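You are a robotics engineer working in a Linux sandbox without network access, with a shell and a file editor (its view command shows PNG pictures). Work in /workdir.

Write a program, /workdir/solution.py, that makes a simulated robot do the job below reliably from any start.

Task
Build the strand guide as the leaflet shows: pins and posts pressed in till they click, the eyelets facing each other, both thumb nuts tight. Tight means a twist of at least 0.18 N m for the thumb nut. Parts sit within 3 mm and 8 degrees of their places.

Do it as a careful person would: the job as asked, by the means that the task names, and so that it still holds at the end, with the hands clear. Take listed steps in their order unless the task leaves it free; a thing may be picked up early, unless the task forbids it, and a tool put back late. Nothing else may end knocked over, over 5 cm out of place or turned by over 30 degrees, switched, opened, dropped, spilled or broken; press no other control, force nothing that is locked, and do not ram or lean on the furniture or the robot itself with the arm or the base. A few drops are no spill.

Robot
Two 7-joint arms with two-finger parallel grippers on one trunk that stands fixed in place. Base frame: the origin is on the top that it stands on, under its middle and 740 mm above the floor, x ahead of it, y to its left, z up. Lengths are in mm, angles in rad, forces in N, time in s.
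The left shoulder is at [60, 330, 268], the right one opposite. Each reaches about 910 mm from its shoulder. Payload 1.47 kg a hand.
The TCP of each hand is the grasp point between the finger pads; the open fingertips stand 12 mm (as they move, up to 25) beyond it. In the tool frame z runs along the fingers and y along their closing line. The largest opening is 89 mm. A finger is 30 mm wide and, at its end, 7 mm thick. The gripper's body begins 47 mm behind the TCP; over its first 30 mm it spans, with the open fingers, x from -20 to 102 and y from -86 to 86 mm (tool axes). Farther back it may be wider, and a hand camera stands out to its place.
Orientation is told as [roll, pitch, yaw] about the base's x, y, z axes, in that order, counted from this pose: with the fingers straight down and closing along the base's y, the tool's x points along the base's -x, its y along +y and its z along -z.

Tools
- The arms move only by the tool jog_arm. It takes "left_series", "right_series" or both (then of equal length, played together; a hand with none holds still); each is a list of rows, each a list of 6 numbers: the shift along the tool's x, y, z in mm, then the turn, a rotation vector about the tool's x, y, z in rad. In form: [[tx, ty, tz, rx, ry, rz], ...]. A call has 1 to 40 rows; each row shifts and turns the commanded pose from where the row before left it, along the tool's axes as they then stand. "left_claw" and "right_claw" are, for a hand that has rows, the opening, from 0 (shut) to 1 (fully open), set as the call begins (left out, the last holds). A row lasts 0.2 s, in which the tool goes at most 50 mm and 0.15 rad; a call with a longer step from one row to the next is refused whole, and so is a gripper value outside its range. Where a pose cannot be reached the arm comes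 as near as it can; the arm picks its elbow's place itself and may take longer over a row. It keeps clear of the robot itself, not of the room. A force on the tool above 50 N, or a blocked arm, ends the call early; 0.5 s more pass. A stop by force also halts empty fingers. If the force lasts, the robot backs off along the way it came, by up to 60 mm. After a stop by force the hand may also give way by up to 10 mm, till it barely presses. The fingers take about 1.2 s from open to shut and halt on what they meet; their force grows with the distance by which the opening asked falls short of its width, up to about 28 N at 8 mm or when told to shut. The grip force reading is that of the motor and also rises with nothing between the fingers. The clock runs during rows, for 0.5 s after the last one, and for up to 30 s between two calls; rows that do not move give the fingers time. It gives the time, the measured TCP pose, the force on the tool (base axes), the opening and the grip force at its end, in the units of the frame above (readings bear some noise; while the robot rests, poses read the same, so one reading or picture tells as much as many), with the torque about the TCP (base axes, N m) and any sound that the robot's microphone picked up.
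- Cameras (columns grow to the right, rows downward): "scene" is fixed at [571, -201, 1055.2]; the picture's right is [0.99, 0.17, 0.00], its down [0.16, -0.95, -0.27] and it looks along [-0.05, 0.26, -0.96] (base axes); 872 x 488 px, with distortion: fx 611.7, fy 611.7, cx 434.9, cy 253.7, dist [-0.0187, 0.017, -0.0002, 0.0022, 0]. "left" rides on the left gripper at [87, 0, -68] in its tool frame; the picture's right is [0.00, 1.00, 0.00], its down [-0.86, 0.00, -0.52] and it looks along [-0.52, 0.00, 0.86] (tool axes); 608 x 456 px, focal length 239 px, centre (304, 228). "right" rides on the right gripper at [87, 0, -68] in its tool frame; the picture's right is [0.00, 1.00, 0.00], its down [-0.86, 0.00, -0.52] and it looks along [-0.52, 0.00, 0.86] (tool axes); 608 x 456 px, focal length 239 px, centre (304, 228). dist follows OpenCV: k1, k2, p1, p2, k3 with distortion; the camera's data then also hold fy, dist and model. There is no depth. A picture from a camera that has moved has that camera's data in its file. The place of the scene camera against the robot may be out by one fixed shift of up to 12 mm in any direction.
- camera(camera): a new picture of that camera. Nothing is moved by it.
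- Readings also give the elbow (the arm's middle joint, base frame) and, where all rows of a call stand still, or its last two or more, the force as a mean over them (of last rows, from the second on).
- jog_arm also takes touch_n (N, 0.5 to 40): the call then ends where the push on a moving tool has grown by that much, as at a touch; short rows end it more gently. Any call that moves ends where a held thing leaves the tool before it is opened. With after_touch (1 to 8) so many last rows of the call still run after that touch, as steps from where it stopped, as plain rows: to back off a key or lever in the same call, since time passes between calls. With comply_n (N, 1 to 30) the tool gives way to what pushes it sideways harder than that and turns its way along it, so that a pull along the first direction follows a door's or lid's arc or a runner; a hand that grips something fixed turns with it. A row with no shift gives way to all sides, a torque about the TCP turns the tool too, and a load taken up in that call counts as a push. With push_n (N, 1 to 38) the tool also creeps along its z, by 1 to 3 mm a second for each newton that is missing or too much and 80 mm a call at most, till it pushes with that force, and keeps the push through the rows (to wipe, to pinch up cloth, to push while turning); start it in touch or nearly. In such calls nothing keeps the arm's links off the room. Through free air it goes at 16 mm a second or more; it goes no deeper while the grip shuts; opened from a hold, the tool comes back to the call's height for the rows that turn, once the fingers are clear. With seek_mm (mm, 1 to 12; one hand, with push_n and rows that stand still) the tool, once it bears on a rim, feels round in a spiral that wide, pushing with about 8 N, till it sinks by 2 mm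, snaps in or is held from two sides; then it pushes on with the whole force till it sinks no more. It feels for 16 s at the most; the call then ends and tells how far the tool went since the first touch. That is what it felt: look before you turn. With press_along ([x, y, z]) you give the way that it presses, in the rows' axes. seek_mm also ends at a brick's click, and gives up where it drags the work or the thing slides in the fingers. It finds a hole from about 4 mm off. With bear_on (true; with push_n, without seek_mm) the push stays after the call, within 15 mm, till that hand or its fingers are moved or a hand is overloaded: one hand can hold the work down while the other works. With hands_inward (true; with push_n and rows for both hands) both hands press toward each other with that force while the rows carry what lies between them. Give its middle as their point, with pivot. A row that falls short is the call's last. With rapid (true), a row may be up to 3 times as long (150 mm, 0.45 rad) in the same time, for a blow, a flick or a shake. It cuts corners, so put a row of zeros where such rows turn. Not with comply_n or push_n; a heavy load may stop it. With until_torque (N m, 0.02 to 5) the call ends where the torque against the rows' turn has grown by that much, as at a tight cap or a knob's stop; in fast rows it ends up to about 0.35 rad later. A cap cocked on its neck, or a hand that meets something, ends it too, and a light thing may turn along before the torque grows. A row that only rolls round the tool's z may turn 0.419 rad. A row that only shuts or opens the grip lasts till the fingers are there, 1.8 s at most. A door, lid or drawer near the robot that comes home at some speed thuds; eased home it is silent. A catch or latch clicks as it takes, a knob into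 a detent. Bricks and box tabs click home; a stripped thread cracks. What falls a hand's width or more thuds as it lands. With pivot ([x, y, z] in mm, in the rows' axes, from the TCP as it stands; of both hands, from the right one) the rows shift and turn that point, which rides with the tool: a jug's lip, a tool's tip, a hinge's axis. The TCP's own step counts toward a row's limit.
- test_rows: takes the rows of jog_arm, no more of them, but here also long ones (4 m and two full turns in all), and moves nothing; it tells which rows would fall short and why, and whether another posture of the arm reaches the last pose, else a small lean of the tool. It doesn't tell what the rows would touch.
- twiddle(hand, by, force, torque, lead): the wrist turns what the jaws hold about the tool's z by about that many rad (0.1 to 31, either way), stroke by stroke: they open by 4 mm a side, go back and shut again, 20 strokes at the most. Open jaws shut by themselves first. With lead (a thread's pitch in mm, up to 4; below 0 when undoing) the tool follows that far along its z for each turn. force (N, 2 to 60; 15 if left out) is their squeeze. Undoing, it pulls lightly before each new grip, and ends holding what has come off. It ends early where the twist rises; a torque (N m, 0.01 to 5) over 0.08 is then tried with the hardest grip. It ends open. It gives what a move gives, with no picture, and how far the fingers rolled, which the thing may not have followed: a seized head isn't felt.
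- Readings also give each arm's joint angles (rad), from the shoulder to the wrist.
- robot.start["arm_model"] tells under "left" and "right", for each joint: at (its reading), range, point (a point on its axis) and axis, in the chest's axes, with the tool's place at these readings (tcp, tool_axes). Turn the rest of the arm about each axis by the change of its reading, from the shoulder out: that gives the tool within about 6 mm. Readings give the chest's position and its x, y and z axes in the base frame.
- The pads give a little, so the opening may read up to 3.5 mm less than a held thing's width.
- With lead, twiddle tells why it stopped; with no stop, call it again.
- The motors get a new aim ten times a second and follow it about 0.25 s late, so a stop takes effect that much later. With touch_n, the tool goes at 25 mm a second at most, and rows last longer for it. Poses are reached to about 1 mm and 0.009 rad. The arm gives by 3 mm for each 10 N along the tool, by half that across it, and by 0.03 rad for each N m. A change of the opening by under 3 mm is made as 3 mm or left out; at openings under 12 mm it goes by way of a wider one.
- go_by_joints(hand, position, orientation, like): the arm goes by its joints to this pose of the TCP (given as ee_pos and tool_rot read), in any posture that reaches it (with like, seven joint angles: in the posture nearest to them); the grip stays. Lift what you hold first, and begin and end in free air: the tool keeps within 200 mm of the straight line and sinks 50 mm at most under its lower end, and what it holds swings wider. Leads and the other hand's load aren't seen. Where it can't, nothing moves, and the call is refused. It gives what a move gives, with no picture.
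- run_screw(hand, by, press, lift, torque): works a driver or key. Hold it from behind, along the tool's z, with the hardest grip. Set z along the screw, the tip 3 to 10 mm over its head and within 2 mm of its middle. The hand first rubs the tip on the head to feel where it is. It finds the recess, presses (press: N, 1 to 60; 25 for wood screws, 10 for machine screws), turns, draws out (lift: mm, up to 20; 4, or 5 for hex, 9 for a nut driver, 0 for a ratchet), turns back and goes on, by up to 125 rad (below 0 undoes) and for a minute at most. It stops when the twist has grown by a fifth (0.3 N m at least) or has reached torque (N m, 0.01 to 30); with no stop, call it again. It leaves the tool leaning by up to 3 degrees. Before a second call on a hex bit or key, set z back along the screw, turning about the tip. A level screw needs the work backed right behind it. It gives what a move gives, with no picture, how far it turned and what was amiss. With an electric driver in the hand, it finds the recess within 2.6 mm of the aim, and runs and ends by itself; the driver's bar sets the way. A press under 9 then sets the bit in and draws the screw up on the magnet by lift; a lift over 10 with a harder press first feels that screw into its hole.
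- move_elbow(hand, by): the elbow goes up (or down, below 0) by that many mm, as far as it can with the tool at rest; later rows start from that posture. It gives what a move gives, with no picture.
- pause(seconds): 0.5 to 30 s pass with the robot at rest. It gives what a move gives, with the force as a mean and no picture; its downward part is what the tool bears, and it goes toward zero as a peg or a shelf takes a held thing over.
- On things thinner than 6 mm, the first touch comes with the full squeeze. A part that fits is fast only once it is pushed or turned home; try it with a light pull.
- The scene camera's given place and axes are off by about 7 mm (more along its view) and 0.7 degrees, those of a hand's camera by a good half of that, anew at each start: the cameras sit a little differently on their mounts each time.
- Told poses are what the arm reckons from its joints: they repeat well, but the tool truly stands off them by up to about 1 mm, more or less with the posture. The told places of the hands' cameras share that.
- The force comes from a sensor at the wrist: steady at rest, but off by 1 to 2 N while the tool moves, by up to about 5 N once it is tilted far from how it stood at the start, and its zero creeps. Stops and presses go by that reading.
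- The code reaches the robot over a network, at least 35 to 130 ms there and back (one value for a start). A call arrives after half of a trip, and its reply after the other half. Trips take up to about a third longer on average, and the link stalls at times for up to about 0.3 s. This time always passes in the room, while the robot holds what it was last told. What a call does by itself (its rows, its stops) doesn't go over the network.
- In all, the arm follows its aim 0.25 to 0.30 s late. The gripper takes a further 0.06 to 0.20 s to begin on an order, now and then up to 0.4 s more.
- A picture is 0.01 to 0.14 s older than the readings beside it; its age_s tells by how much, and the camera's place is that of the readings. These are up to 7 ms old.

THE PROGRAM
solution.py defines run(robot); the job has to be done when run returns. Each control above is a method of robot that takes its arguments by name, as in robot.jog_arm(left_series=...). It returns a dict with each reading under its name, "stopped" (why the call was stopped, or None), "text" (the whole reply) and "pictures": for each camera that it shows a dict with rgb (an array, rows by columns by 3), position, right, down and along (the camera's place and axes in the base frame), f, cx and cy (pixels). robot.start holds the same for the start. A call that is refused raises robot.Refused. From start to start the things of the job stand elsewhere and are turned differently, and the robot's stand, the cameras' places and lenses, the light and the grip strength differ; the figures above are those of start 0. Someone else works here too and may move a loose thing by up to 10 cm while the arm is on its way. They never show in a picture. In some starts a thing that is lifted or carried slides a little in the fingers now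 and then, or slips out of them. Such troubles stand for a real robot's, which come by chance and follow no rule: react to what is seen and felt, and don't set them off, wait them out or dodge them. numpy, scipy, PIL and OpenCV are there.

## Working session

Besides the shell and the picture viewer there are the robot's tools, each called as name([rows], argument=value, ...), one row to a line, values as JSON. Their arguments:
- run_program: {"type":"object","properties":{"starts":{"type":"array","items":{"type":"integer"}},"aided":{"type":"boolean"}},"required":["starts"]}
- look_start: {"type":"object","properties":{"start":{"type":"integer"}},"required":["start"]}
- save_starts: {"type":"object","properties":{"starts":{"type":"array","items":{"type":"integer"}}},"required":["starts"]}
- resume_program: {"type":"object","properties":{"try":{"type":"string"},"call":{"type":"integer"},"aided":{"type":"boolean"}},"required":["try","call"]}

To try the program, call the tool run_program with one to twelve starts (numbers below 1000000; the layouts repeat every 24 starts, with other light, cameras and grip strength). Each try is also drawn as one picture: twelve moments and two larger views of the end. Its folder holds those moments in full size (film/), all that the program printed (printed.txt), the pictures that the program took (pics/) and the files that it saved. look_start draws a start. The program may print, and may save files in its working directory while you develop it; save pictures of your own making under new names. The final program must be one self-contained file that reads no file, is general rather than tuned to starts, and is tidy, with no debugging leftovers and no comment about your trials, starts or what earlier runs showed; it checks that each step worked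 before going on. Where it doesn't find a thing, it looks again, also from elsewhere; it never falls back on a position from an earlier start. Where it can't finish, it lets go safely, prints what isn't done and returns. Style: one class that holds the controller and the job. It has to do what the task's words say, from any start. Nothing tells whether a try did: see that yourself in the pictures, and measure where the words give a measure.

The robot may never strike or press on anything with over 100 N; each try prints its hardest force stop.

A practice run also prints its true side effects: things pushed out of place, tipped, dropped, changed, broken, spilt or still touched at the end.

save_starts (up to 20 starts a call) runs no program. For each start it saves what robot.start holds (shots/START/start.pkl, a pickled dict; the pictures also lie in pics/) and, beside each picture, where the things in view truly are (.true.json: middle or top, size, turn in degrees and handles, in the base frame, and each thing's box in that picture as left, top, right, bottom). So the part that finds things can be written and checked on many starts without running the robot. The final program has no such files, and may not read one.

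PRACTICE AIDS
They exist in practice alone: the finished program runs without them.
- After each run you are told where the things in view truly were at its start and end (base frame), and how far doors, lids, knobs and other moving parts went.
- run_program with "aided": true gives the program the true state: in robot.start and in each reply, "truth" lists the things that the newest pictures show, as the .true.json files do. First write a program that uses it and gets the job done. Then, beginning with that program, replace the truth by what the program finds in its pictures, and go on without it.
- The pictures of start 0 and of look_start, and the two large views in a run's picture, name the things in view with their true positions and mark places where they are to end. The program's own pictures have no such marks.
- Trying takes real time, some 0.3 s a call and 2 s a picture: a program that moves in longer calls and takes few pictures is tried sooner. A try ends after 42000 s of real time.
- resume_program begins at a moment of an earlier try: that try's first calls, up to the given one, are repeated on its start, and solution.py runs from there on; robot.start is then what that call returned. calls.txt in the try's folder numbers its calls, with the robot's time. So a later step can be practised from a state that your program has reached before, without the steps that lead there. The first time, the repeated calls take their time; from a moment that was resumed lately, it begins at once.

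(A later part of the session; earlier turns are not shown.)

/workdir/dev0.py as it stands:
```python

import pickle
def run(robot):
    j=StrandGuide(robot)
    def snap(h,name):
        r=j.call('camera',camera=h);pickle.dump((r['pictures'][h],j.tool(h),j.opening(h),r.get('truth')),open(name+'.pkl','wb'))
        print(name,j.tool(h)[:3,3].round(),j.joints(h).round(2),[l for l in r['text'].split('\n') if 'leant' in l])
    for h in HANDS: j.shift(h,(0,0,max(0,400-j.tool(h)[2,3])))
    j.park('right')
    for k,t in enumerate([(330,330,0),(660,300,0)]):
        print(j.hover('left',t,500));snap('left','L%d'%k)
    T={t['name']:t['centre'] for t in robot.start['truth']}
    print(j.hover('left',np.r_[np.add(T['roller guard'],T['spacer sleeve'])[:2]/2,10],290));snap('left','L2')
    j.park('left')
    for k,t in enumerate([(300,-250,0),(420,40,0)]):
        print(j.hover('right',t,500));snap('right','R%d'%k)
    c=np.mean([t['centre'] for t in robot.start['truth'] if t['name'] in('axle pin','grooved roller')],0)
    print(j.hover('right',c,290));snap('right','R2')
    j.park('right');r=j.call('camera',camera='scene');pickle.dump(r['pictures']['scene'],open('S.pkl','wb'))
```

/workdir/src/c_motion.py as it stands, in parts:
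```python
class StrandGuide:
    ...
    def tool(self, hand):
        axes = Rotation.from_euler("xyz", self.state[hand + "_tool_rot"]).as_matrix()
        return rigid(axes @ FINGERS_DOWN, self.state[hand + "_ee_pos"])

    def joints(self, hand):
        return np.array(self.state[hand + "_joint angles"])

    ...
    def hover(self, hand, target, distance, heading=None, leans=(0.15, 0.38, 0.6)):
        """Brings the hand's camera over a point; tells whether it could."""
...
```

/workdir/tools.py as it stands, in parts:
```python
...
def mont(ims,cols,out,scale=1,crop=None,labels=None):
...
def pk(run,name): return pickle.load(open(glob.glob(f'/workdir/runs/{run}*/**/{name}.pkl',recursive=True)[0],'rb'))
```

run_program(starts=[0,1,2,3,4,5,6,7,8,9,10,14], aided=true)

```text
start 0: the program crashed; ended at 10 s after 5 calls; force stops 0; side effects: none; picture: runs/018_start0/film.png
truly, at the start (base frame, mm): strand guide base middle [444.0, 113.0, 29.0], turned 36.0 degrees; grooved roller middle [266.0, -274.0, 11.0], turned 41.0 degrees; grooved roller middle [327.0, -221.0, 11.0], turned 41.0 degrees; grooved roller middle [387.0, -168.0, 11.0], turned 41.0 degrees; grooved roller middle [247.0, -191.0, 11.0], turned 41.0 degrees; grooved roller middle [307.0, -138.0, 11.0], turned 41.0 degrees; spacer sleeve middle [780.0, 197.0, 15.0], turned 49.0 degrees; spacer sleeve middle [822.0, 245.0, 15.0], turned 49.0 degrees; roller guard middle [685.0, 321.0, 33.0], turned 49.0 degrees; axle pin middle [143.0, -163.0, 25.0], turned 41.0 degrees; axle pin middle [180.0, -130.0, 25.0], turned 41.0 degrees; axle pin middle [218.0, -97.0, 25.0], turned 41.0 degrees; axle pin middle [256.0, -64.0, 25.0], turned 41.0 degrees; axle pin middle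 [293.0, -31.0, 25.0], turned 41.0 degrees; eyelet post middle [729.0, 237.0, 22.0], turned 49.0 degrees; thumb nut middle [731.0, 155.0, 12.0], turned 49.0 degrees
truly, at the end (base frame, mm): strand guide base middle [444.0, 113.0, 29.0], turned 36.0 degrees; grooved roller middle [266.0, -274.0, 11.0], turned 41.0 degrees; grooved roller middle [327.0, -221.0, 11.0], turned 41.0 degrees; grooved roller middle [387.0, -168.0, 11.0], turned 41.0 degrees; grooved roller middle [247.0, -191.0, 11.0], turned 41.0 degrees; grooved roller middle [307.0, -138.0, 11.0], turned 41.0 degrees; spacer sleeve middle [780.0, 197.0, 15.0], turned 49.0 degrees; spacer sleeve middle [822.0, 245.0, 15.0], turned 49.0 degrees; roller guard middle [685.0, 321.0, 33.0], turned 49.0 degrees; axle pin middle [143.0, -163.0, 25.0], turned 41.0 degrees; axle pin middle [180.0, -130.0, 25.0], turned 41.0 degrees; axle pin middle [218.0, -97.0, 25.0], turned 41.0 degrees; axle pin middle [256.0, -64.0, 25.0], turned 41.0 degrees; axle pin middle [293.0, -31.0, 25.0], turned 41.0 degrees; eyelet post middle [729.0, 237.0, 22.0], turned 49.0 degrees; thumb nut middle [731.0, 155.0, 12.0], turned 49.0 degrees
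True
Traceback (most recent call last):
  File "solution.py", line 479, in run
    print(j.hover('left',t,500));snap('left','L%d'%k)
                                 ~~~~^^^^^^^^^^^^^^^^
  File "solution.py", line 474, in snap
    r=j.call('camera',camera=h);pickle.dump((r['pictures'][h],j.tool(h),j.opening(h),r.get('truth')),open(name+'.pkl','wb'))
                                                              ~~~~~~^^^
  File "solution.py", line 308, in tool
    axes = Rotation.from_euler("xyz", self.state[hand + "_tool_rot"]).as_matrix()
                                      ~~~~~~~~~~^^^^^^^^^^^^^^^^^^^^
KeyError: 'left_tool_rot'

start 1: the program crashed; ended at 9 s after 5 calls; force stops 0; side effects: none; picture: runs/018_start1/film.png
truly, at the start (base frame, mm): strand guide base middle [427.0, 151.0, 29.0], turned 43.0 degrees; grooved roller middle [270.0, -263.0, 11.0], turned 39.0 degrees; grooved roller middle [332.0, -213.0, 11.0], turned 39.0 degrees; grooved roller middle [394.0, -163.0, 11.0], turned 39.0 degrees; grooved roller middle [254.0, -180.0, 11.0], turned 39.0 degrees; grooved roller middle [316.0, -130.0, 11.0], turned 39.0 degrees; spacer sleeve middle [771.0, 208.0, 15.0], turned 53.0 degrees; spacer sleeve middle [810.0, 259.0, 15.0], turned 53.0 degrees; roller guard middle [668.0, 325.0, 33.0], turned 53.0 degrees; axle pin middle [151.0, -148.0, 25.0], turned 39.0 degrees; axle pin middle [189.0, -116.0, 25.0], turned 39.0 degrees; axle pin middle [228.0, -85.0, 25.0], turned 39.0 degrees; axle pin middle [267.0, -53.0, 25.0], turned 39.0 degrees; axle pin middle [306.0, -22.0, 25.0], turned 39.0 degrees; eyelet post middle [717.0, 245.0, 22.0], turned 53.0 degrees; thumb nut middle [726.0, 164.0, 12.0], turned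 53.0 degrees
truly, at the end (base frame, mm): strand guide base middle [427.0, 151.0, 29.0], turned 43.0 degrees; grooved roller middle [270.0, -263.0, 11.0], turned 39.0 degrees; grooved roller middle [332.0, -213.0, 11.0], turned 39.0 degrees; grooved roller middle [394.0, -163.0, 11.0], turned 39.0 degrees; grooved roller middle [254.0, -180.0, 11.0], turned 39.0 degrees; grooved roller middle [316.0, -130.0, 11.0], turned 39.0 degrees; spacer sleeve middle [771.0, 208.0, 15.0], turned 53.0 degrees; spacer sleeve middle [810.0, 259.0, 15.0], turned 53.0 degrees; roller guard middle [668.0, 325.0, 33.0], turned 53.0 degrees; axle pin middle [151.0, -148.0, 25.0], turned 39.0 degrees; axle pin middle [189.0, -116.0, 25.0], turned 39.0 degrees; axle pin middle [228.0, -85.0, 25.0], turned 39.0 degrees; axle pin middle [267.0, -53.0, 25.0], turned 39.0 degrees; axle pin middle [306.0, -22.0, 25.0], turned 39.0 degrees; eyelet post middle [717.0, 245.0, 22.0], turned 53.0 degrees; thumb nut middle [726.0, 164.0, 12.0], turned 53.0 degrees
True
Traceback (most recent call last):
  File "solution.py", line 479, in run
    print(j.hover('left',t,500));snap('left','L%d'%k)
                                 ~~~~^^^^^^^^^^^^^^^^
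  File "solution.py", line 474, in snap
    r=j.call('camera',camera=h);pickle.dump((r['pictures'][h],j.tool(h),j.opening(h),r.get('truth')),open(name+'.pkl','wb'))
                                                              ~~~~~~^^^
  File "solution.py", line 308, in tool
    axes = Rotation.from_euler("xyz", self.state[hand + "_tool_rot"]).as_matrix()
                                      ~~~~~~~~~~^^^^^^^^^^^^^^^^^^^^
KeyError: 'left_tool_rot'

start 2: the program crashed; ended at 10 s after 5 calls; force stops 0; side effects: none; picture: runs/018_start2/film.png
truly, at the start (base frame, mm): strand guide base middle [455.0, 130.0, 29.0], turned 57.0 degrees; grooved roller middle [247.0, -273.0, 11.0], turned 38.0 degrees; grooved roller middle [310.0, -223.0, 11.0], turned 38.0 degrees; grooved roller middle [373.0, -173.0, 11.0], turned 38.0 degrees; grooved roller middle [232.0, -189.0, 11.0], turned 38.0 degrees; grooved roller middle [295.0, -139.0, 11.0], turned 38.0 degrees; spacer sleeve middle [758.0, 187.0, 15.0], turned 40.0 degrees; spacer sleeve middle [806.0, 228.0, 15.0], turned 40.0 degrees; roller guard middle [683.0, 324.0, 33.0], turned 40.0 degrees; axle pin middle [129.0, -156.0, 25.0], turned 38.0 degrees; axle pin middle [169.0, -125.0, 25.0], turned 38.0 degrees; axle pin middle [208.0, -94.0, 25.0], turned 38.0 degrees; axle pin middle [247.0, -63.0, 25.0], turned 38.0 degrees; axle pin middle [286.0, -32.0, 25.0], turned 38.0 degrees; eyelet post middle [713.0, 235.0, 22.0], turned 40.0 degrees; thumb nut middle [703.0, 154.0, 12.0], turned 40.0 degrees
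truly, at the end (base frame, mm): strand guide base middle [455.0, 130.0, 29.0], turned 57.0 degrees; grooved roller middle [247.0, -273.0, 11.0], turned 38.0 degrees; grooved roller middle [310.0, -223.0, 11.0], turned 38.0 degrees; grooved roller middle [373.0, -173.0, 11.0], turned 38.0 degrees; grooved roller middle [232.0, -189.0, 11.0], turned 38.0 degrees; grooved roller middle [295.0, -139.0, 11.0], turned 38.0 degrees; spacer sleeve middle [758.0, 187.0, 15.0], turned 40.0 degrees; spacer sleeve middle [806.0, 228.0, 15.0], turned 40.0 degrees; roller guard middle [683.0, 324.0, 33.0], turned 40.0 degrees; axle pin middle [129.0, -156.0, 25.0], turned 38.0 degrees; axle pin middle [169.0, -125.0, 25.0], turned 38.0 degrees; axle pin middle [208.0, -94.0, 25.0], turned 38.0 degrees; axle pin middle [247.0, -63.0, 25.0], turned 38.0 degrees; axle pin middle [286.0, -32.0, 25.0], turned 38.0 degrees; eyelet post middle [713.0, 235.0, 22.0], turned 40.0 degrees; thumb nut middle [703.0, 154.0, 12.0], turned 40.0 degrees
True
Traceback (most recent call last):
  File "solution.py", line 479, in run
    print(j.hover('left',t,500));snap('left','L%d'%k)
                                 ~~~~^^^^^^^^^^^^^^^^
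  File "solution.py", line 474, in snap
    r=j.call('camera',camera=h);pickle.dump((r['pictures'][h],j.tool(h),j.opening(h),r.get('truth')),open(name+'.pkl','wb'))
                                                              ~~~~~~^^^
  File "solution.py", line 308, in tool
    axes = Rotation.from_euler("xyz", self.state[hand + "_tool_rot"]).as_matrix()
                                      ~~~~~~~~~~^^^^^^^^^^^^^^^^^^^^
KeyError: 'left_tool_rot'

start 3: the program crashed; ended at 9 s after 5 calls; force stops 0; side effects: none; picture: runs/018_start3/film.png
truly, at the start (base frame, mm): strand guide base middle [451.0, 139.0, 29.0], turned 30.0 degrees; grooved roller middle [302.0, -280.0, 11.0], turned 44.0 degrees; grooved roller middle [360.0, -225.0, 11.0], turned 44.0 degrees; grooved roller middle [418.0, -170.0, 11.0], turned 44.0 degrees; grooved roller middle [279.0, -198.0, 11.0], turned 44.0 degrees; grooved roller middle [337.0, -143.0, 11.0], turned 44.0 degrees; spacer sleeve middle [793.0, 204.0, 15.0], turned 55.0 degrees; spacer sleeve middle [830.0, 256.0, 15.0], turned 55.0 degrees; roller guard middle [687.0, 318.0, 33.0], turned 55.0 degrees; axle pin middle [174.0, -174.0, 25.0], turned 44.0 degrees; axle pin middle [210.0, -140.0, 25.0], turned 44.0 degrees; axle pin middle [246.0, -106.0, 25.0], turned 44.0 degrees; axle pin middle [283.0, -71.0, 25.0], turned 44.0 degrees; axle pin middle [319.0, -37.0, 25.0], turned 44.0 degrees; eyelet post middle [738.0, 238.0, 22.0], turned 55.0 degrees; thumb nut middle [749.0, 158.0, 12.0], turned 55.0 degrees
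truly, at the end (base frame, mm): strand guide base middle [451.0, 139.0, 29.0], turned 30.0 degrees; grooved roller middle [302.0, -280.0, 11.0], turned 44.0 degrees; grooved roller middle [360.0, -225.0, 11.0], turned 44.0 degrees; grooved roller middle [418.0, -170.0, 11.0], turned 44.0 degrees; grooved roller middle [279.0, -198.0, 11.0], turned 44.0 degrees; grooved roller middle [337.0, -143.0, 11.0], turned 44.0 degrees; spacer sleeve middle [793.0, 204.0, 15.0], turned 55.0 degrees; spacer sleeve middle [830.0, 256.0, 15.0], turned 55.0 degrees; roller guard middle [687.0, 318.0, 33.0], turned 55.0 degrees; axle pin middle [174.0, -174.0, 25.0], turned 44.0 degrees; axle pin middle [210.0, -140.0, 25.0], turned 44.0 degrees; axle pin middle [246.0, -106.0, 25.0], turned 44.0 degrees; axle pin middle [283.0, -71.0, 25.0], turned 44.0 degrees; axle pin middle [319.0, -37.0, 25.0], turned 44.0 degrees; eyelet post middle [738.0, 238.0, 22.0], turned 55.0 degrees; thumb nut middle [749.0, 158.0, 12.0], turned 55.0 degrees
True
Traceback (most recent call last):
  File "solution.py", line 479, in run
    print(j.hover('left',t,500));snap('left','L%d'%k)
                                 ~~~~^^^^^^^^^^^^^^^^
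  File "solution.py", line 474, in snap
    r=j.call('camera',camera=h);pickle.dump((r['pictures'][h],j.tool(h),j.opening(h),r.get('truth')),open(name+'.pkl','wb'))
                                                              ~~~~~~^^^
  File "solution.py", line 308, in tool
    axes = Rotation.from_euler("xyz", self.state[hand + "_tool_rot"]).as_matrix()
                                      ~~~~~~~~~~^^^^^^^^^^^^^^^^^^^^
KeyError: 'left_tool_rot'

start 4: the program crashed; ended at 9 s after 5 calls; force stops 0; side effects: none; picture: runs/018_start4/film.png
truly, at the start (base frame, mm): strand guide base middle [348.0, 120.0, 29.0], turned 53.0 degrees; grooved roller middle [198.0, -284.0, 11.0], turned 40.0 degrees; grooved roller middle [259.0, -233.0, 11.0], turned 40.0 degrees; grooved roller middle [321.0, -182.0, 11.0], turned 40.0 degrees; grooved roller middle [180.0, -201.0, 11.0], turned 40.0 degrees; grooved roller middle [242.0, -150.0, 11.0], turned 40.0 degrees; spacer sleeve middle [701.0, 172.0, 15.0], turned 37.0 degrees; spacer sleeve middle [752.0, 211.0, 15.0], turned 37.0 degrees; roller guard middle [635.0, 314.0, 33.0], turned 37.0 degrees; axle pin middle [77.0, -170.0, 25.0], turned 40.0 degrees; axle pin middle [115.0, -138.0, 25.0], turned 40.0 degrees; axle pin middle [154.0, -106.0, 25.0], turned 40.0 degrees; axle pin middle [192.0, -74.0, 25.0], turned 40.0 degrees; axle pin middle [231.0, -42.0, 25.0], turned 40.0 degrees; eyelet post middle [660.0, 223.0, 22.0], turned 37.0 degrees; thumb nut middle [645.0, 143.0, 12.0], turned 37.0 degrees
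truly, at the end (base frame, mm): strand guide base middle [348.0, 120.0, 29.0], turned 53.0 degrees; grooved roller middle [198.0, -284.0, 11.0], turned 40.0 degrees; grooved roller middle [259.0, -233.0, 11.0], turned 40.0 degrees; grooved roller middle [321.0, -182.0, 11.0], turned 40.0 degrees; grooved roller middle [180.0, -201.0, 11.0], turned 40.0 degrees; grooved roller middle [242.0, -150.0, 11.0], turned 40.0 degrees; spacer sleeve middle [701.0, 172.0, 15.0], turned 37.0 degrees; spacer sleeve middle [752.0, 211.0, 15.0], turned 37.0 degrees; roller guard middle [635.0, 314.0, 33.0], turned 37.0 degrees; axle pin middle [77.0, -170.0, 25.0], turned 40.0 degrees; axle pin middle [115.0, -138.0, 25.0], turned 40.0 degrees; axle pin middle [154.0, -106.0, 25.0], turned 40.0 degrees; axle pin middle [192.0, -74.0, 25.0], turned 40.0 degrees; axle pin middle [231.0, -42.0, 25.0], turned 40.0 degrees; eyelet post middle [660.0, 223.0, 22.0], turned 37.0 degrees; thumb nut middle [645.0, 143.0, 12.0], turned 37.0 degrees
True
Traceback (most recent call last):
  File "solution.py", line 479, in run
    print(j.hover('left',t,500));snap('left','L%d'%k)
                                 ~~~~^^^^^^^^^^^^^^^^
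  File "solution.py", line 474, in snap
    r=j.call('camera',camera=h);pickle.dump((r['pictures'][h],j.tool(h),j.opening(h),r.get('truth')),open(name+'.pkl','wb'))
                                                              ~~~~~~^^^
  File "solution.py", line 308, in tool
    axes = Rotation.from_euler("xyz", self.state[hand + "_tool_rot"]).as_matrix()
                                      ~~~~~~~~~~^^^^^^^^^^^^^^^^^^^^
KeyError: 'left_tool_rot'

start 5: the program crashed; ended at 9 s after 5 calls; force stops 0; side effects: none; picture: runs/018_start5/film.png
truly, at the start (base frame, mm): strand guide base middle [432.0, 139.0, 29.0], turned 43.0 degrees; grooved roller middle [265.0, -270.0, 11.0], turned 36.0 degrees; grooved roller middle [330.0, -222.0, 11.0], turned 36.0 degrees; grooved roller middle [394.0, -175.0, 11.0], turned 36.0 degrees; grooved roller middle [253.0, -186.0, 11.0], turned 36.0 degrees; grooved roller middle [318.0, -138.0, 11.0], turned 36.0 degrees; spacer sleeve middle [773.0, 202.0, 15.0], turned 49.0 degrees; spacer sleeve middle [815.0, 250.0, 15.0], turned 49.0 degrees; roller guard middle [679.0, 327.0, 33.0], turned 49.0 degrees; axle pin middle [151.0, -149.0, 25.0], turned 36.0 degrees; axle pin middle [192.0, -119.0, 25.0], turned 36.0 degrees; axle pin middle [232.0, -89.0, 25.0], turned 36.0 degrees; axle pin middle [272.0, -60.0, 25.0], turned 36.0 degrees; axle pin middle [313.0, -30.0, 25.0], turned 36.0 degrees; eyelet post middle [722.0, 242.0, 22.0], turned 49.0 degrees; thumb nut middle [724.0, 161.0, 12.0], turned 49.0 degrees
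truly, at the end (base frame, mm): strand guide base middle [432.0, 139.0, 29.0], turned 43.0 degrees; grooved roller middle [265.0, -270.0, 11.0], turned 36.0 degrees; grooved roller middle [330.0, -222.0, 11.0], turned 36.0 degrees; grooved roller middle [394.0, -175.0, 11.0], turned 36.0 degrees; grooved roller middle [253.0, -186.0, 11.0], turned 36.0 degrees; grooved roller middle [318.0, -138.0, 11.0], turned 36.0 degrees; spacer sleeve middle [773.0, 202.0, 15.0], turned 49.0 degrees; spacer sleeve middle [815.0, 250.0, 15.0], turned 49.0 degrees; roller guard middle [679.0, 327.0, 33.0], turned 49.0 degrees; axle pin middle [151.0, -149.0, 25.0], turned 36.0 degrees; axle pin middle [192.0, -119.0, 25.0], turned 36.0 degrees; axle pin middle [232.0, -89.0, 25.0], turned 36.0 degrees; axle pin middle [272.0, -60.0, 25.0], turned 36.0 degrees; axle pin middle [313.0, -30.0, 25.0], turned 36.0 degrees; eyelet post middle [722.0, 242.0, 22.0], turned 49.0 degrees; thumb nut middle [724.0, 161.0, 12.0], turned 49.0 degrees
True
Traceback (most recent call last):
  File "solution.py", line 479, in run
    print(j.hover('left',t,500));snap('left','L%d'%k)
                                 ~~~~^^^^^^^^^^^^^^^^
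  File "solution.py", line 474, in snap
    r=j.call('camera',camera=h);pickle.dump((r['pictures'][h],j.tool(h),j.opening(h),r.get('truth')),open(name+'.pkl','wb'))
                                                              ~~~~~~^^^
  File "solution.py", line 308, in tool
    axes = Rotation.from_euler("xyz", self.state[hand + "_tool_rot"]).as_matrix()
                                      ~~~~~~~~~~^^^^^^^^^^^^^^^^^^^^
KeyError: 'left_tool_rot'

start 6: the program crashed; ended at 11 s after 5 calls; force stops 0; side effects: none; picture: runs/018_start6/film.png
truly, at the start (base frame, mm): strand guide base middle [343.0, 117.0, 29.0], turned 51.0 degrees; grooved roller middle [209.0, -282.0, 11.0], turned 46.0 degrees; grooved roller middle [265.0, -224.0, 11.0], turned 46.0 degrees; grooved roller middle [320.0, -166.0, 11.0], turned 46.0 degrees; grooved roller middle [183.0, -201.0, 11.0], turned 46.0 degrees; grooved roller middle [238.0, -143.0, 11.0], turned 46.0 degrees; spacer sleeve middle [719.0, 179.0, 15.0], turned 54.0 degrees; spacer sleeve middle [756.0, 231.0, 15.0], turned 54.0 degrees; roller guard middle [614.0, 296.0, 33.0], turned 54.0 degrees; axle pin middle [76.0, -182.0, 25.0], turned 46.0 degrees; axle pin middle [111.0, -146.0, 25.0], turned 46.0 degrees; axle pin middle [146.0, -110.0, 25.0], turned 46.0 degrees; axle pin middle [180.0, -74.0, 25.0], turned 46.0 degrees; axle pin middle [215.0, -38.0, 25.0], turned 46.0 degrees; eyelet post middle [664.0, 216.0, 22.0], turned 54.0 degrees; thumb nut middle [673.0, 135.0, 12.0], turned 54.0 degrees
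truly, at the end (base frame, mm): strand guide base middle [343.0, 117.0, 29.0], turned 51.0 degrees; grooved roller middle [209.0, -282.0, 11.0], turned 46.0 degrees; grooved roller middle [265.0, -224.0, 11.0], turned 46.0 degrees; grooved roller middle [320.0, -166.0, 11.0], turned 46.0 degrees; grooved roller middle [183.0, -201.0, 11.0], turned 46.0 degrees; grooved roller middle [238.0, -143.0, 11.0], turned 46.0 degrees; spacer sleeve middle [719.0, 179.0, 15.0], turned 54.0 degrees; spacer sleeve middle [756.0, 231.0, 15.0], turned 54.0 degrees; roller guard middle [614.0, 296.0, 33.0], turned 54.0 degrees; axle pin middle [76.0, -182.0, 25.0], turned 46.0 degrees; axle pin middle [111.0, -146.0, 25.0], turned 46.0 degrees; axle pin middle [146.0, -110.0, 25.0], turned 46.0 degrees; axle pin middle [180.0, -74.0, 25.0], turned 46.0 degrees; axle pin middle [215.0, -38.0, 25.0], turned 46.0 degrees; eyelet post middle [664.0, 216.0, 22.0], turned 54.0 degrees; thumb nut middle [673.0, 135.0, 12.0], turned 54.0 degrees
True
Traceback (most recent call last):
  File "solution.py", line 479, in run
    print(j.hover('left',t,500));snap('left','L%d'%k)
                                 ~~~~^^^^^^^^^^^^^^^^
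  File "solution.py", line 474, in snap
    r=j.call('camera',camera=h);pickle.dump((r['pictures'][h],j.tool(h),j.opening(h),r.get('truth')),open(name+'.pkl','wb'))
                                                              ~~~~~~^^^
  File "solution.py", line 308, in tool
    axes = Rotation.from_euler("xyz", self.state[hand + "_tool_rot"]).as_matrix()
                                      ~~~~~~~~~~^^^^^^^^^^^^^^^^^^^^
KeyError: 'left_tool_rot'

start 7: the program crashed; ended at 8 s after 5 calls; force stops 0; side effects: none; picture: runs/018_start7/film.png
truly, at the start (base frame, mm): strand guide base middle [430.0, 141.0, 29.0], turned 46.0 degrees; grooved roller middle [250.0, -268.0, 11.0], turned 31.0 degrees; grooved roller middle [319.0, -227.0, 11.0], turned 31.0 degrees; grooved roller middle [387.0, -186.0, 11.0], turned 31.0 degrees; grooved roller middle [246.0, -183.0, 11.0], turned 31.0 degrees; grooved roller middle [314.0, -142.0, 11.0], turned 31.0 degrees; spacer sleeve middle [769.0, 167.0, 15.0], turned 40.0 degrees; spacer sleeve middle [818.0, 209.0, 15.0], turned 40.0 degrees; roller guard middle [695.0, 305.0, 33.0], turned 40.0 degrees; axle pin middle [148.0, -136.0, 25.0], turned 31.0 degrees; axle pin middle [191.0, -111.0, 25.0], turned 31.0 degrees; axle pin middle [234.0, -85.0, 25.0], turned 31.0 degrees; axle pin middle [277.0, -59.0, 25.0], turned 31.0 degrees; axle pin middle [320.0, -34.0, 25.0], turned 31.0 degrees; eyelet post middle [724.0, 215.0, 22.0], turned 40.0 degrees; thumb nut middle [714.0, 134.0, 12.0], turned 40.0 degrees
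truly, at the end (base frame, mm): strand guide base middle [430.0, 141.0, 29.0], turned 46.0 degrees; grooved roller middle [250.0, -268.0, 11.0], turned 31.0 degrees; grooved roller middle [319.0, -227.0, 11.0], turned 31.0 degrees; grooved roller middle [387.0, -186.0, 11.0], turned 31.0 degrees; grooved roller middle [246.0, -183.0, 11.0], turned 31.0 degrees; grooved roller middle [314.0, -142.0, 11.0], turned 31.0 degrees; spacer sleeve middle [769.0, 167.0, 15.0], turned 40.0 degrees; spacer sleeve middle [818.0, 209.0, 15.0], turned 40.0 degrees; roller guard middle [695.0, 305.0, 33.0], turned 40.0 degrees; axle pin middle [148.0, -136.0, 25.0], turned 31.0 degrees; axle pin middle [191.0, -111.0, 25.0], turned 31.0 degrees; axle pin middle [234.0, -85.0, 25.0], turned 31.0 degrees; axle pin middle [277.0, -59.0, 25.0], turned 31.0 degrees; axle pin middle [320.0, -34.0, 25.0], turned 31.0 degrees; eyelet post middle [724.0, 215.0, 22.0], turned 40.0 degrees; thumb nut middle [714.0, 134.0, 12.0], turned 40.0 degrees
True
Traceback (most recent call last):
  File "solution.py", line 479, in run
    print(j.hover('left',t,500));snap('left','L%d'%k)
                                 ~~~~^^^^^^^^^^^^^^^^
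  File "solution.py", line 474, in snap
    r=j.call('camera',camera=h);pickle.dump((r['pictures'][h],j.tool(h),j.opening(h),r.get('truth')),open(name+'.pkl','wb'))
                                                              ~~~~~~^^^
  File "solution.py", line 308, in tool
    axes = Rotation.from_euler("xyz", self.state[hand + "_tool_rot"]).as_matrix()
                                      ~~~~~~~~~~^^^^^^^^^^^^^^^^^^^^
KeyError: 'left_tool_rot'

start 8: the program crashed; ended at 9 s after 5 calls; force stops 0; side effects: none; picture: runs/018_start8/film.png
truly, at the start (base frame, mm): strand guide base middle [433.0, -115.0, 29.0], turned 72.0 degrees; grooved roller middle [587.0, -509.0, 11.0], turned 89.0 degrees; grooved roller middle [588.0, -429.0, 11.0], turned 89.0 degrees; grooved roller middle [589.0, -349.0, 11.0], turned 89.0 degrees; grooved roller middle [512.0, -468.0, 11.0], turned 89.0 degrees; grooved roller middle [514.0, -388.0, 11.0], turned 89.0 degrees; spacer sleeve middle [604.0, 197.0, 15.0], turned 103.0 degrees; spacer sleeve middle [589.0, 259.0, 15.0], turned 103.0 degrees; roller guard middle [448.0, 193.0, 33.0], turned 103.0 degrees; axle pin middle [421.0, -526.0, 25.0], turned 89.0 degrees; axle pin middle [422.0, -476.0, 25.0], turned 89.0 degrees; axle pin middle [423.0, -426.0, 25.0], turned 89.0 degrees; axle pin middle [424.0, -376.0, 25.0], turned 89.0 degrees; axle pin middle [425.0, -326.0, 25.0], turned 89.0 degrees; eyelet post middle [542.0, 179.0, 22.0], turned 103.0 degrees; thumb nut middle [609.0, 133.0, 12.0], turned 103.0 degrees
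truly, at the end (base frame, mm): strand guide base middle [433.0, -115.0, 29.0], turned 72.0 degrees; grooved roller middle [587.0, -509.0, 11.0], turned 89.0 degrees; grooved roller middle [588.0, -429.0, 11.0], turned 89.0 degrees; grooved roller middle [589.0, -349.0, 11.0], turned 89.0 degrees; grooved roller middle [512.0, -468.0, 11.0], turned 89.0 degrees; grooved roller middle [514.0, -388.0, 11.0], turned 89.0 degrees; spacer sleeve middle [604.0, 197.0, 15.0], turned 103.0 degrees; spacer sleeve middle [589.0, 259.0, 15.0], turned 103.0 degrees; roller guard middle [448.0, 193.0, 33.0], turned 103.0 degrees; axle pin middle [421.0, -526.0, 25.0], turned 89.0 degrees; axle pin middle [422.0, -476.0, 25.0], turned 89.0 degrees; axle pin middle [423.0, -426.0, 25.0], turned 89.0 degrees; axle pin middle [424.0, -376.0, 25.0], turned 89.0 degrees; axle pin middle [425.0, -326.0, 25.0], turned 89.0 degrees; eyelet post middle [542.0, 179.0, 22.0], turned 103.0 degrees; thumb nut middle [609.0, 133.0, 12.0], turned 103.0 degrees
True
Traceback (most recent call last):
  File "solution.py", line 479, in run
    print(j.hover('left',t,500));snap('left','L%d'%k)
                                 ~~~~^^^^^^^^^^^^^^^^
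  File "solution.py", line 474, in snap
    r=j.call('camera',camera=h);pickle.dump((r['pictures'][h],j.tool(h),j.opening(h),r.get('truth')),open(name+'.pkl','wb'))
                                                              ~~~~~~^^^
  File "solution.py", line 308, in tool
    axes = Rotation.from_euler("xyz", self.state[hand + "_tool_rot"]).as_matrix()
                                      ~~~~~~~~~~^^^^^^^^^^^^^^^^^^^^
KeyError: 'left_tool_rot'

start 9: the program crashed; ended at 8 s after 5 calls; force stops 0; side effects: none; picture: runs/018_start9/film.png
truly, at the start (base frame, mm): strand guide base middle [416.0, 125.0, 29.0], turned 48.0 degrees; grooved roller middle [276.0, -268.0, 11.0], turned 48.0 degrees; grooved roller middle [329.0, -208.0, 11.0], turned 48.0 degrees; grooved roller middle [382.0, -148.0, 11.0], turned 48.0 degrees; grooved roller middle [246.0, -189.0, 11.0], turned 48.0 degrees; grooved roller middle [299.0, -129.0, 11.0], turned 48.0 degrees; spacer sleeve middle [767.0, 209.0, 15.0], turned 48.0 degrees; spacer sleeve middle [810.0, 257.0, 15.0], turned 48.0 degrees; roller guard middle [675.0, 336.0, 33.0], turned 48.0 degrees; axle pin middle [139.0, -174.0, 25.0], turned 48.0 degrees; axle pin middle [172.0, -136.0, 25.0], turned 48.0 degrees; axle pin middle [205.0, -99.0, 25.0], turned 48.0 degrees; axle pin middle [239.0, -61.0, 25.0], turned 48.0 degrees; axle pin middle [272.0, -24.0, 25.0], turned 48.0 degrees; eyelet post middle [717.0, 251.0, 22.0], turned 48.0 degrees; thumb nut middle [717.0, 169.0, 12.0], turned 48.0 degrees
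truly, at the end (base frame, mm): strand guide base middle [416.0, 125.0, 29.0], turned 48.0 degrees; grooved roller middle [276.0, -268.0, 11.0], turned 48.0 degrees; grooved roller middle [329.0, -208.0, 11.0], turned 48.0 degrees; grooved roller middle [382.0, -148.0, 11.0], turned 48.0 degrees; grooved roller middle [246.0, -189.0, 11.0], turned 48.0 degrees; grooved roller middle [299.0, -129.0, 11.0], turned 48.0 degrees; spacer sleeve middle [767.0, 209.0, 15.0], turned 48.0 degrees; spacer sleeve middle [810.0, 257.0, 15.0], turned 48.0 degrees; roller guard middle [675.0, 336.0, 33.0], turned 48.0 degrees; axle pin middle [139.0, -174.0, 25.0], turned 48.0 degrees; axle pin middle [172.0, -136.0, 25.0], turned 48.0 degrees; axle pin middle [205.0, -99.0, 25.0], turned 48.0 degrees; axle pin middle [239.0, -61.0, 25.0], turned 48.0 degrees; axle pin middle [272.0, -24.0, 25.0], turned 48.0 degrees; eyelet post middle [717.0, 251.0, 22.0], turned 48.0 degrees; thumb nut middle [717.0, 169.0, 12.0], turned 48.0 degrees
True
Traceback (most recent call last):
  File "solution.py", line 479, in run
    print(j.hover('left',t,500));snap('left','L%d'%k)
                                 ~~~~^^^^^^^^^^^^^^^^
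  File "solution.py", line 474, in snap
    r=j.call('camera',camera=h);pickle.dump((r['pictures'][h],j.tool(h),j.opening(h),r.get('truth')),open(name+'.pkl','wb'))
                                                              ~~~~~~^^^
  File "solution.py", line 308, in tool
    axes = Rotation.from_euler("xyz", self.state[hand + "_tool_rot"]).as_matrix()
                                      ~~~~~~~~~~^^^^^^^^^^^^^^^^^^^^
KeyError: 'left_tool_rot'

start 10: the program crashed; ended at 9 s after 5 calls; force stops 0; side effects: none; picture: runs/018_start10/film.png
truly, at the start (base frame, mm): strand guide base middle [359.0, 108.0, 29.0], turned 42.0 degrees; grooved roller middle [210.0, -267.0, 11.0], turned 41.0 degrees; grooved roller middle [270.0, -214.0, 11.0], turned 41.0 degrees; grooved roller middle [330.0, -161.0, 11.0], turned 41.0 degrees; grooved roller middle [191.0, -184.0, 11.0], turned 41.0 degrees; grooved roller middle [251.0, -131.0, 11.0], turned 41.0 degrees; spacer sleeve middle [689.0, 195.0, 15.0], turned 48.0 degrees; spacer sleeve middle [732.0, 242.0, 15.0], turned 48.0 degrees; roller guard middle [596.0, 321.0, 33.0], turned 48.0 degrees; axle pin middle [86.0, -156.0, 25.0], turned 41.0 degrees; axle pin middle [124.0, -123.0, 25.0], turned 41.0 degrees; axle pin middle [161.0, -90.0, 25.0], turned 41.0 degrees; axle pin middle [199.0, -57.0, 25.0], turned 41.0 degrees; axle pin middle [236.0, -24.0, 25.0], turned 41.0 degrees; eyelet post middle [639.0, 236.0, 22.0], turned 48.0 degrees; thumb nut middle [639.0, 154.0, 12.0], turned 48.0 degrees
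truly, at the end (base frame, mm): strand guide base middle [359.0, 108.0, 29.0], turned 42.0 degrees; grooved roller middle [210.0, -267.0, 11.0], turned 41.0 degrees; grooved roller middle [270.0, -214.0, 11.0], turned 41.0 degrees; grooved roller middle [330.0, -161.0, 11.0], turned 41.0 degrees; grooved roller middle [191.0, -184.0, 11.0], turned 41.0 degrees; grooved roller middle [251.0, -131.0, 11.0], turned 41.0 degrees; spacer sleeve middle [689.0, 195.0, 15.0], turned 48.0 degrees; spacer sleeve middle [732.0, 242.0, 15.0], turned 48.0 degrees; roller guard middle [596.0, 321.0, 33.0], turned 48.0 degrees; axle pin middle [86.0, -156.0, 25.0], turned 41.0 degrees; axle pin middle [124.0, -123.0, 25.0], turned 41.0 degrees; axle pin middle [161.0, -90.0, 25.0], turned 41.0 degrees; axle pin middle [199.0, -57.0, 25.0], turned 41.0 degrees; axle pin middle [236.0, -24.0, 25.0], turned 41.0 degrees; eyelet post middle [639.0, 236.0, 22.0], turned 48.0 degrees; thumb nut middle [639.0, 154.0, 12.0], turned 48.0 degrees
True
Traceback (most recent call last):
  File "solution.py", line 479, in run
    print(j.hover('left',t,500));snap('left','L%d'%k)
                                 ~~~~^^^^^^^^^^^^^^^^
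  File "solution.py", line 474, in snap
    r=j.call('camera',camera=h);pickle.dump((r['pictures'][h],j.tool(h),j.opening(h),r.get('truth')),open(name+'.pkl','wb'))
                                                              ~~~~~~^^^
  File "solution.py", line 308, in tool
    axes = Rotation.from_euler("xyz", self.state[hand + "_tool_rot"]).as_matrix()
                                      ~~~~~~~~~~^^^^^^^^^^^^^^^^^^^^
KeyError: 'left_tool_rot'

start 14: the program crashed; ended at 7 s after 5 calls; force stops 0; side effects: none; picture: runs/018_start14/film.png
truly, at the start (base frame, mm): strand guide base middle [422.0, 122.0, 29.0], turned 45.0 degrees; grooved roller middle [269.0, -287.0, 11.0], turned 33.0 degrees; grooved roller middle [336.0, -244.0, 11.0], turned 33.0 degrees; grooved roller middle [403.0, -201.0, 11.0], turned 33.0 degrees; grooved roller middle [262.0, -203.0, 11.0], turned 33.0 degrees; grooved roller middle [329.0, -159.0, 11.0], turned 33.0 degrees; spacer sleeve middle [762.0, 197.0, 15.0], turned 40.0 degrees; spacer sleeve middle [812.0, 238.0, 15.0], turned 39.0 degrees; roller guard middle [689.0, 337.0, 33.0], turned 39.0 degrees; axle pin middle [162.0, -159.0, 25.0], turned 33.0 degrees; axle pin middle [204.0, -132.0, 25.0], turned 33.0 degrees; axle pin middle [247.0, -105.0, 25.0], turned 33.0 degrees; axle pin middle [289.0, -78.0, 25.0], turned 33.0 degrees; axle pin middle [331.0, -51.0, 25.0], turned 33.0 degrees; eyelet post middle [721.0, 244.0, 22.0], turned 42.0 degrees; thumb nut middle [708.0, 164.0, 12.0], turned 40.0 degrees
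truly, at the end (base frame, mm): strand guide base middle [422.0, 122.0, 29.0], turned 45.0 degrees; grooved roller middle [269.0, -287.0, 11.0], turned 33.0 degrees; grooved roller middle [336.0, -244.0, 11.0], turned 33.0 degrees; grooved roller middle [403.0, -201.0, 11.0], turned 33.0 degrees; grooved roller middle [262.0, -203.0, 11.0], turned 33.0 degrees; grooved roller middle [329.0, -159.0, 11.0], turned 33.0 degrees; spacer sleeve middle [762.0, 197.0, 15.0], turned 40.0 degrees; spacer sleeve middle [812.0, 238.0, 15.0], turned 39.0 degrees; roller guard middle [689.0, 337.0, 33.0], turned 39.0 degrees; axle pin middle [162.0, -159.0, 25.0], turned 33.0 degrees; axle pin middle [204.0, -132.0, 25.0], turned 33.0 degrees; axle pin middle [247.0, -105.0, 25.0], turned 33.0 degrees; axle pin middle [289.0, -78.0, 25.0], turned 33.0 degrees; axle pin middle [331.0, -51.0, 25.0], turned 33.0 degrees; eyelet post middle [721.0, 244.0, 22.0], turned 42.0 degrees; thumb nut middle [708.0, 164.0, 12.0], turned 40.0 degrees
True
Traceback (most recent call last):
  File "solution.py", line 479, in run
    print(j.hover('left',t,500));snap('left','L%d'%k)
                                 ~~~~^^^^^^^^^^^^^^^^
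  File "solution.py", line 474, in snap
    r=j.call('camera',camera=h);pickle.dump((r['pictures'][h],j.tool(h),j.opening(h),r.get('truth')),open(name+'.pkl','wb'))
                                                              ~~~~~~^^^
  File "solution.py", line 308, in tool
    axes = Rotation.from_euler("xyz", self.state[hand + "_tool_rot"]).as_matrix()
                                      ~~~~~~~~~~^^^^^^^^^^^^^^^^^^^^
KeyError: 'left_tool_rot'
```

```bash
cd /workdir; sed -i "s/r=j.call('camera',camera=h)/r=robot.camera(camera=h)/; s/r=j.call('camera',camera='scene')/r=robot.camera(camera='scene')/; s/ for l in r\['text'\]/ for l in j.state['text']/" dev0.py; cat src/a_geometry.py src/c_motion.py dev0.py > solution.py; rm -rf runs/018*
```

```text
(no output)
```

run_program(starts=[0], aided=true)

```text
start 0: the program ran to its end; ended at 26 s after 18 calls; force stops 0; side effects: none; picture: runs/019_start0/film.png
truly, at the start (base frame, mm): strand guide base middle [444.0, 113.0, 29.0], turned 36.0 degrees; grooved roller middle [266.0, -274.0, 11.0], turned 41.0 degrees; grooved roller middle [327.0, -221.0, 11.0], turned 41.0 degrees; grooved roller middle [387.0, -168.0, 11.0], turned 41.0 degrees; grooved roller middle [247.0, -191.0, 11.0], turned 41.0 degrees; grooved roller middle [307.0, -138.0, 11.0], turned 41.0 degrees; spacer sleeve middle [780.0, 197.0, 15.0], turned 49.0 degrees; spacer sleeve middle [822.0, 245.0, 15.0], turned 49.0 degrees; roller guard middle [685.0, 321.0, 33.0], turned 49.0 degrees; axle pin middle [143.0, -163.0, 25.0], turned 41.0 degrees; axle pin middle [180.0, -130.0, 25.0], turned 41.0 degrees; axle pin middle [218.0, -97.0, 25.0], turned 41.0 degrees; axle pin middle [256.0, -64.0,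 25.0], turned 41.0 degrees; axle pin middle [293.0, -31.0, 25.0], turned 41.0 degrees; eyelet post middle [729.0, 237.0, 22.0], turned 49.0 degrees; thumb nut middle [731.0, 155.0, 12.0], turned 49.0 degrees
truly, at the end (base frame, mm): strand guide base middle [444.0, 113.0, 29.0], turned 36.0 degrees; grooved roller middle [266.0, -274.0, 11.0], turned 41.0 degrees; grooved roller middle [327.0, -221.0, 11.0], turned 41.0 degrees; grooved roller middle [387.0, -168.0, 11.0], turned 41.0 degrees; grooved roller middle [247.0, -191.0, 11.0], turned 41.0 degrees; grooved roller middle [307.0, -138.0, 11.0], turned 41.0 degrees; spacer sleeve middle [780.0, 197.0, 15.0], turned 49.0 degrees; spacer sleeve middle [822.0, 245.0, 15.0], turned 49.0 degrees; roller guard middle [685.0, 321.0, 33.0], turned 49.0 degrees; axle pin middle [143.0, -163.0, 25.0], turned 41.0 degrees; axle pin middle [180.0, -130.0, 25.0], turned 41.0 degrees; axle pin middle [218.0, -97.0, 25.0], turned 41.0 degrees; axle pin middle [256.0, -64.0, 25.0], turned 41.0 degrees; axle pin middle [293.0, -31.0, 25.0], turned 41.0 degrees; eyelet post middle [729.0, 237.0, 22.0], turned 49.0 degrees; thumb nut middle [731.0, 155.0, 12.0], turned 49.0 degrees
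True
L0 [372. 365. 404.] [-0.22 -0.24 -0.03  1.76  0.17  1.96 -2.65] []
True
L1 [642. 351. 405.] [-0.18  0.35 -0.02  1.14  0.38  1.59 -1.4 ] []
True
L2 [735. 334. 206.] [-0.13  0.68  0.01  1.21  0.39  1.19 -1.47] []
True
R0 [ 290. -303.  404.] [-0.28 -0.82 -0.01  2.24  0.38  1.76 -1.63] []
True
R1 [439. -12. 404.] [ 0.44 -0.    0.08  1.6   0.37  1.48 -1.42] []
True
R2 [ 304. -183.  213.] [ 0.31 -0.47 -0.01  2.53  0.32  1.31 -2.27] []
```

```bash
cd /workdir; python3 -c "
from tools import *
N=['L0','L1','L2','R0','R1','R2']
mont([pk('019',n)[0]['rgb'] for n in N],3,'tmp/a.png',labels=N)"
```

```text
(no output)
```

View /workdir/tmp/a.png

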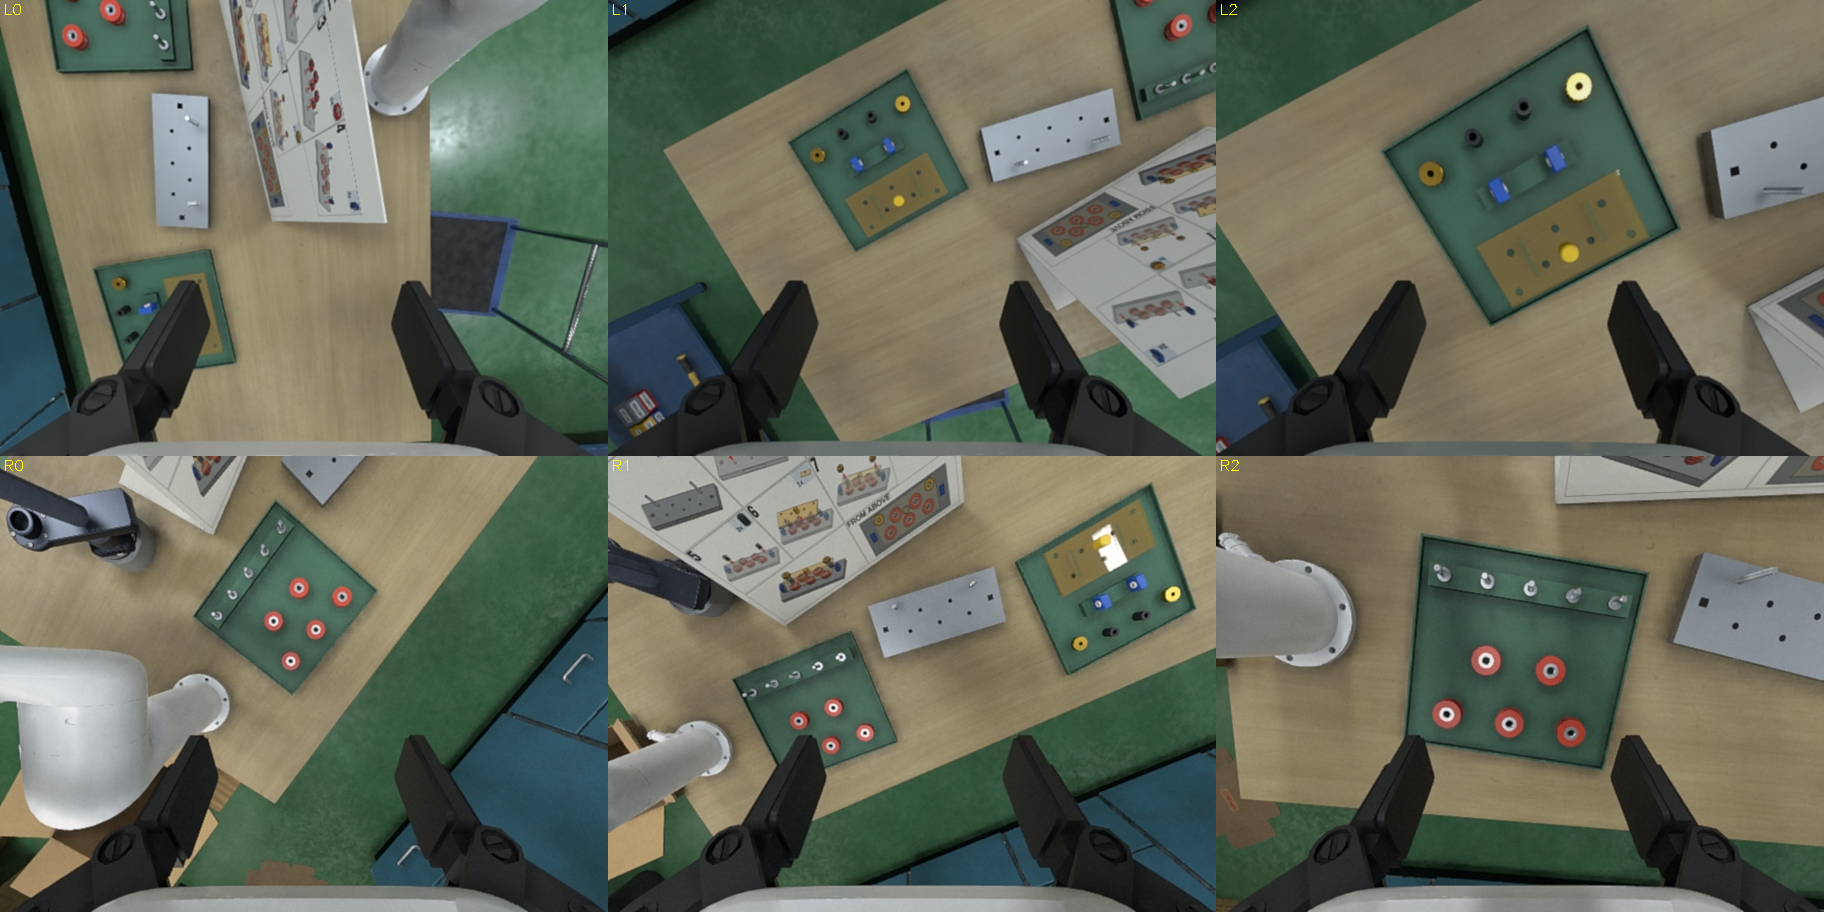

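```bash
cd /workdir; python3 - <<'E'
s=open('dev0.py').read()
s=s.replace("[(330,330,0),(660,300,0)]","[(380,230,250),(660,300,0)]").replace("[(300,-250,0),(420,40,0)]","[(300,-250,0),(450,0,250)]")
s=s.replace("print(j.hover('left',t,500));","j.hover('left',t,500) or print('no');").replace("print(j.hover('right',t,500));","j.hover('right',t,500) or print('no');")
s=s.replace("print(j.hover('left',np.r_","(j.hover('left',np.r_").replace("print(j.hover('right',c","(j.hover('right',c")
s=s.replace("        print(name,j.tool(h)[:3,3].round(),j.joints(h).round(2),[l for l in j.state['text'].split('\\n') if 'leant' in l])\n","")
open('dev0.py','w').write(s)
E
cat src/a_geometry.py src/c_motion.py dev0.py > solution.py; cat dev0.py | head -12; python3 -c "import solution"
```

```text
import pickle
def run(robot):
    j=StrandGuide(robot)
    def snap(h,name):
        r=robot.camera(camera=h);pickle.dump((r['pictures'][h],j.tool(h),j.opening(h),r.get('truth')),open(name+'.pkl','wb'))
    for h in HANDS: j.shift(h,(0,0,max(0,400-j.tool(h)[2,3])))
    j.park('right')
    for k,t in enumerate([(380,230,250),(660,300,0)]):
        j.hover('left',t,500) or print('no');snap('left','L%d'%k)
    T={t['name']:t['centre'] for t in robot.start['truth']}
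    (j.hover('left',np.r_[np.add(T['roller guard'],T['spacer sleeve'])[:2]/2,10],290));snap('left','L2')
```

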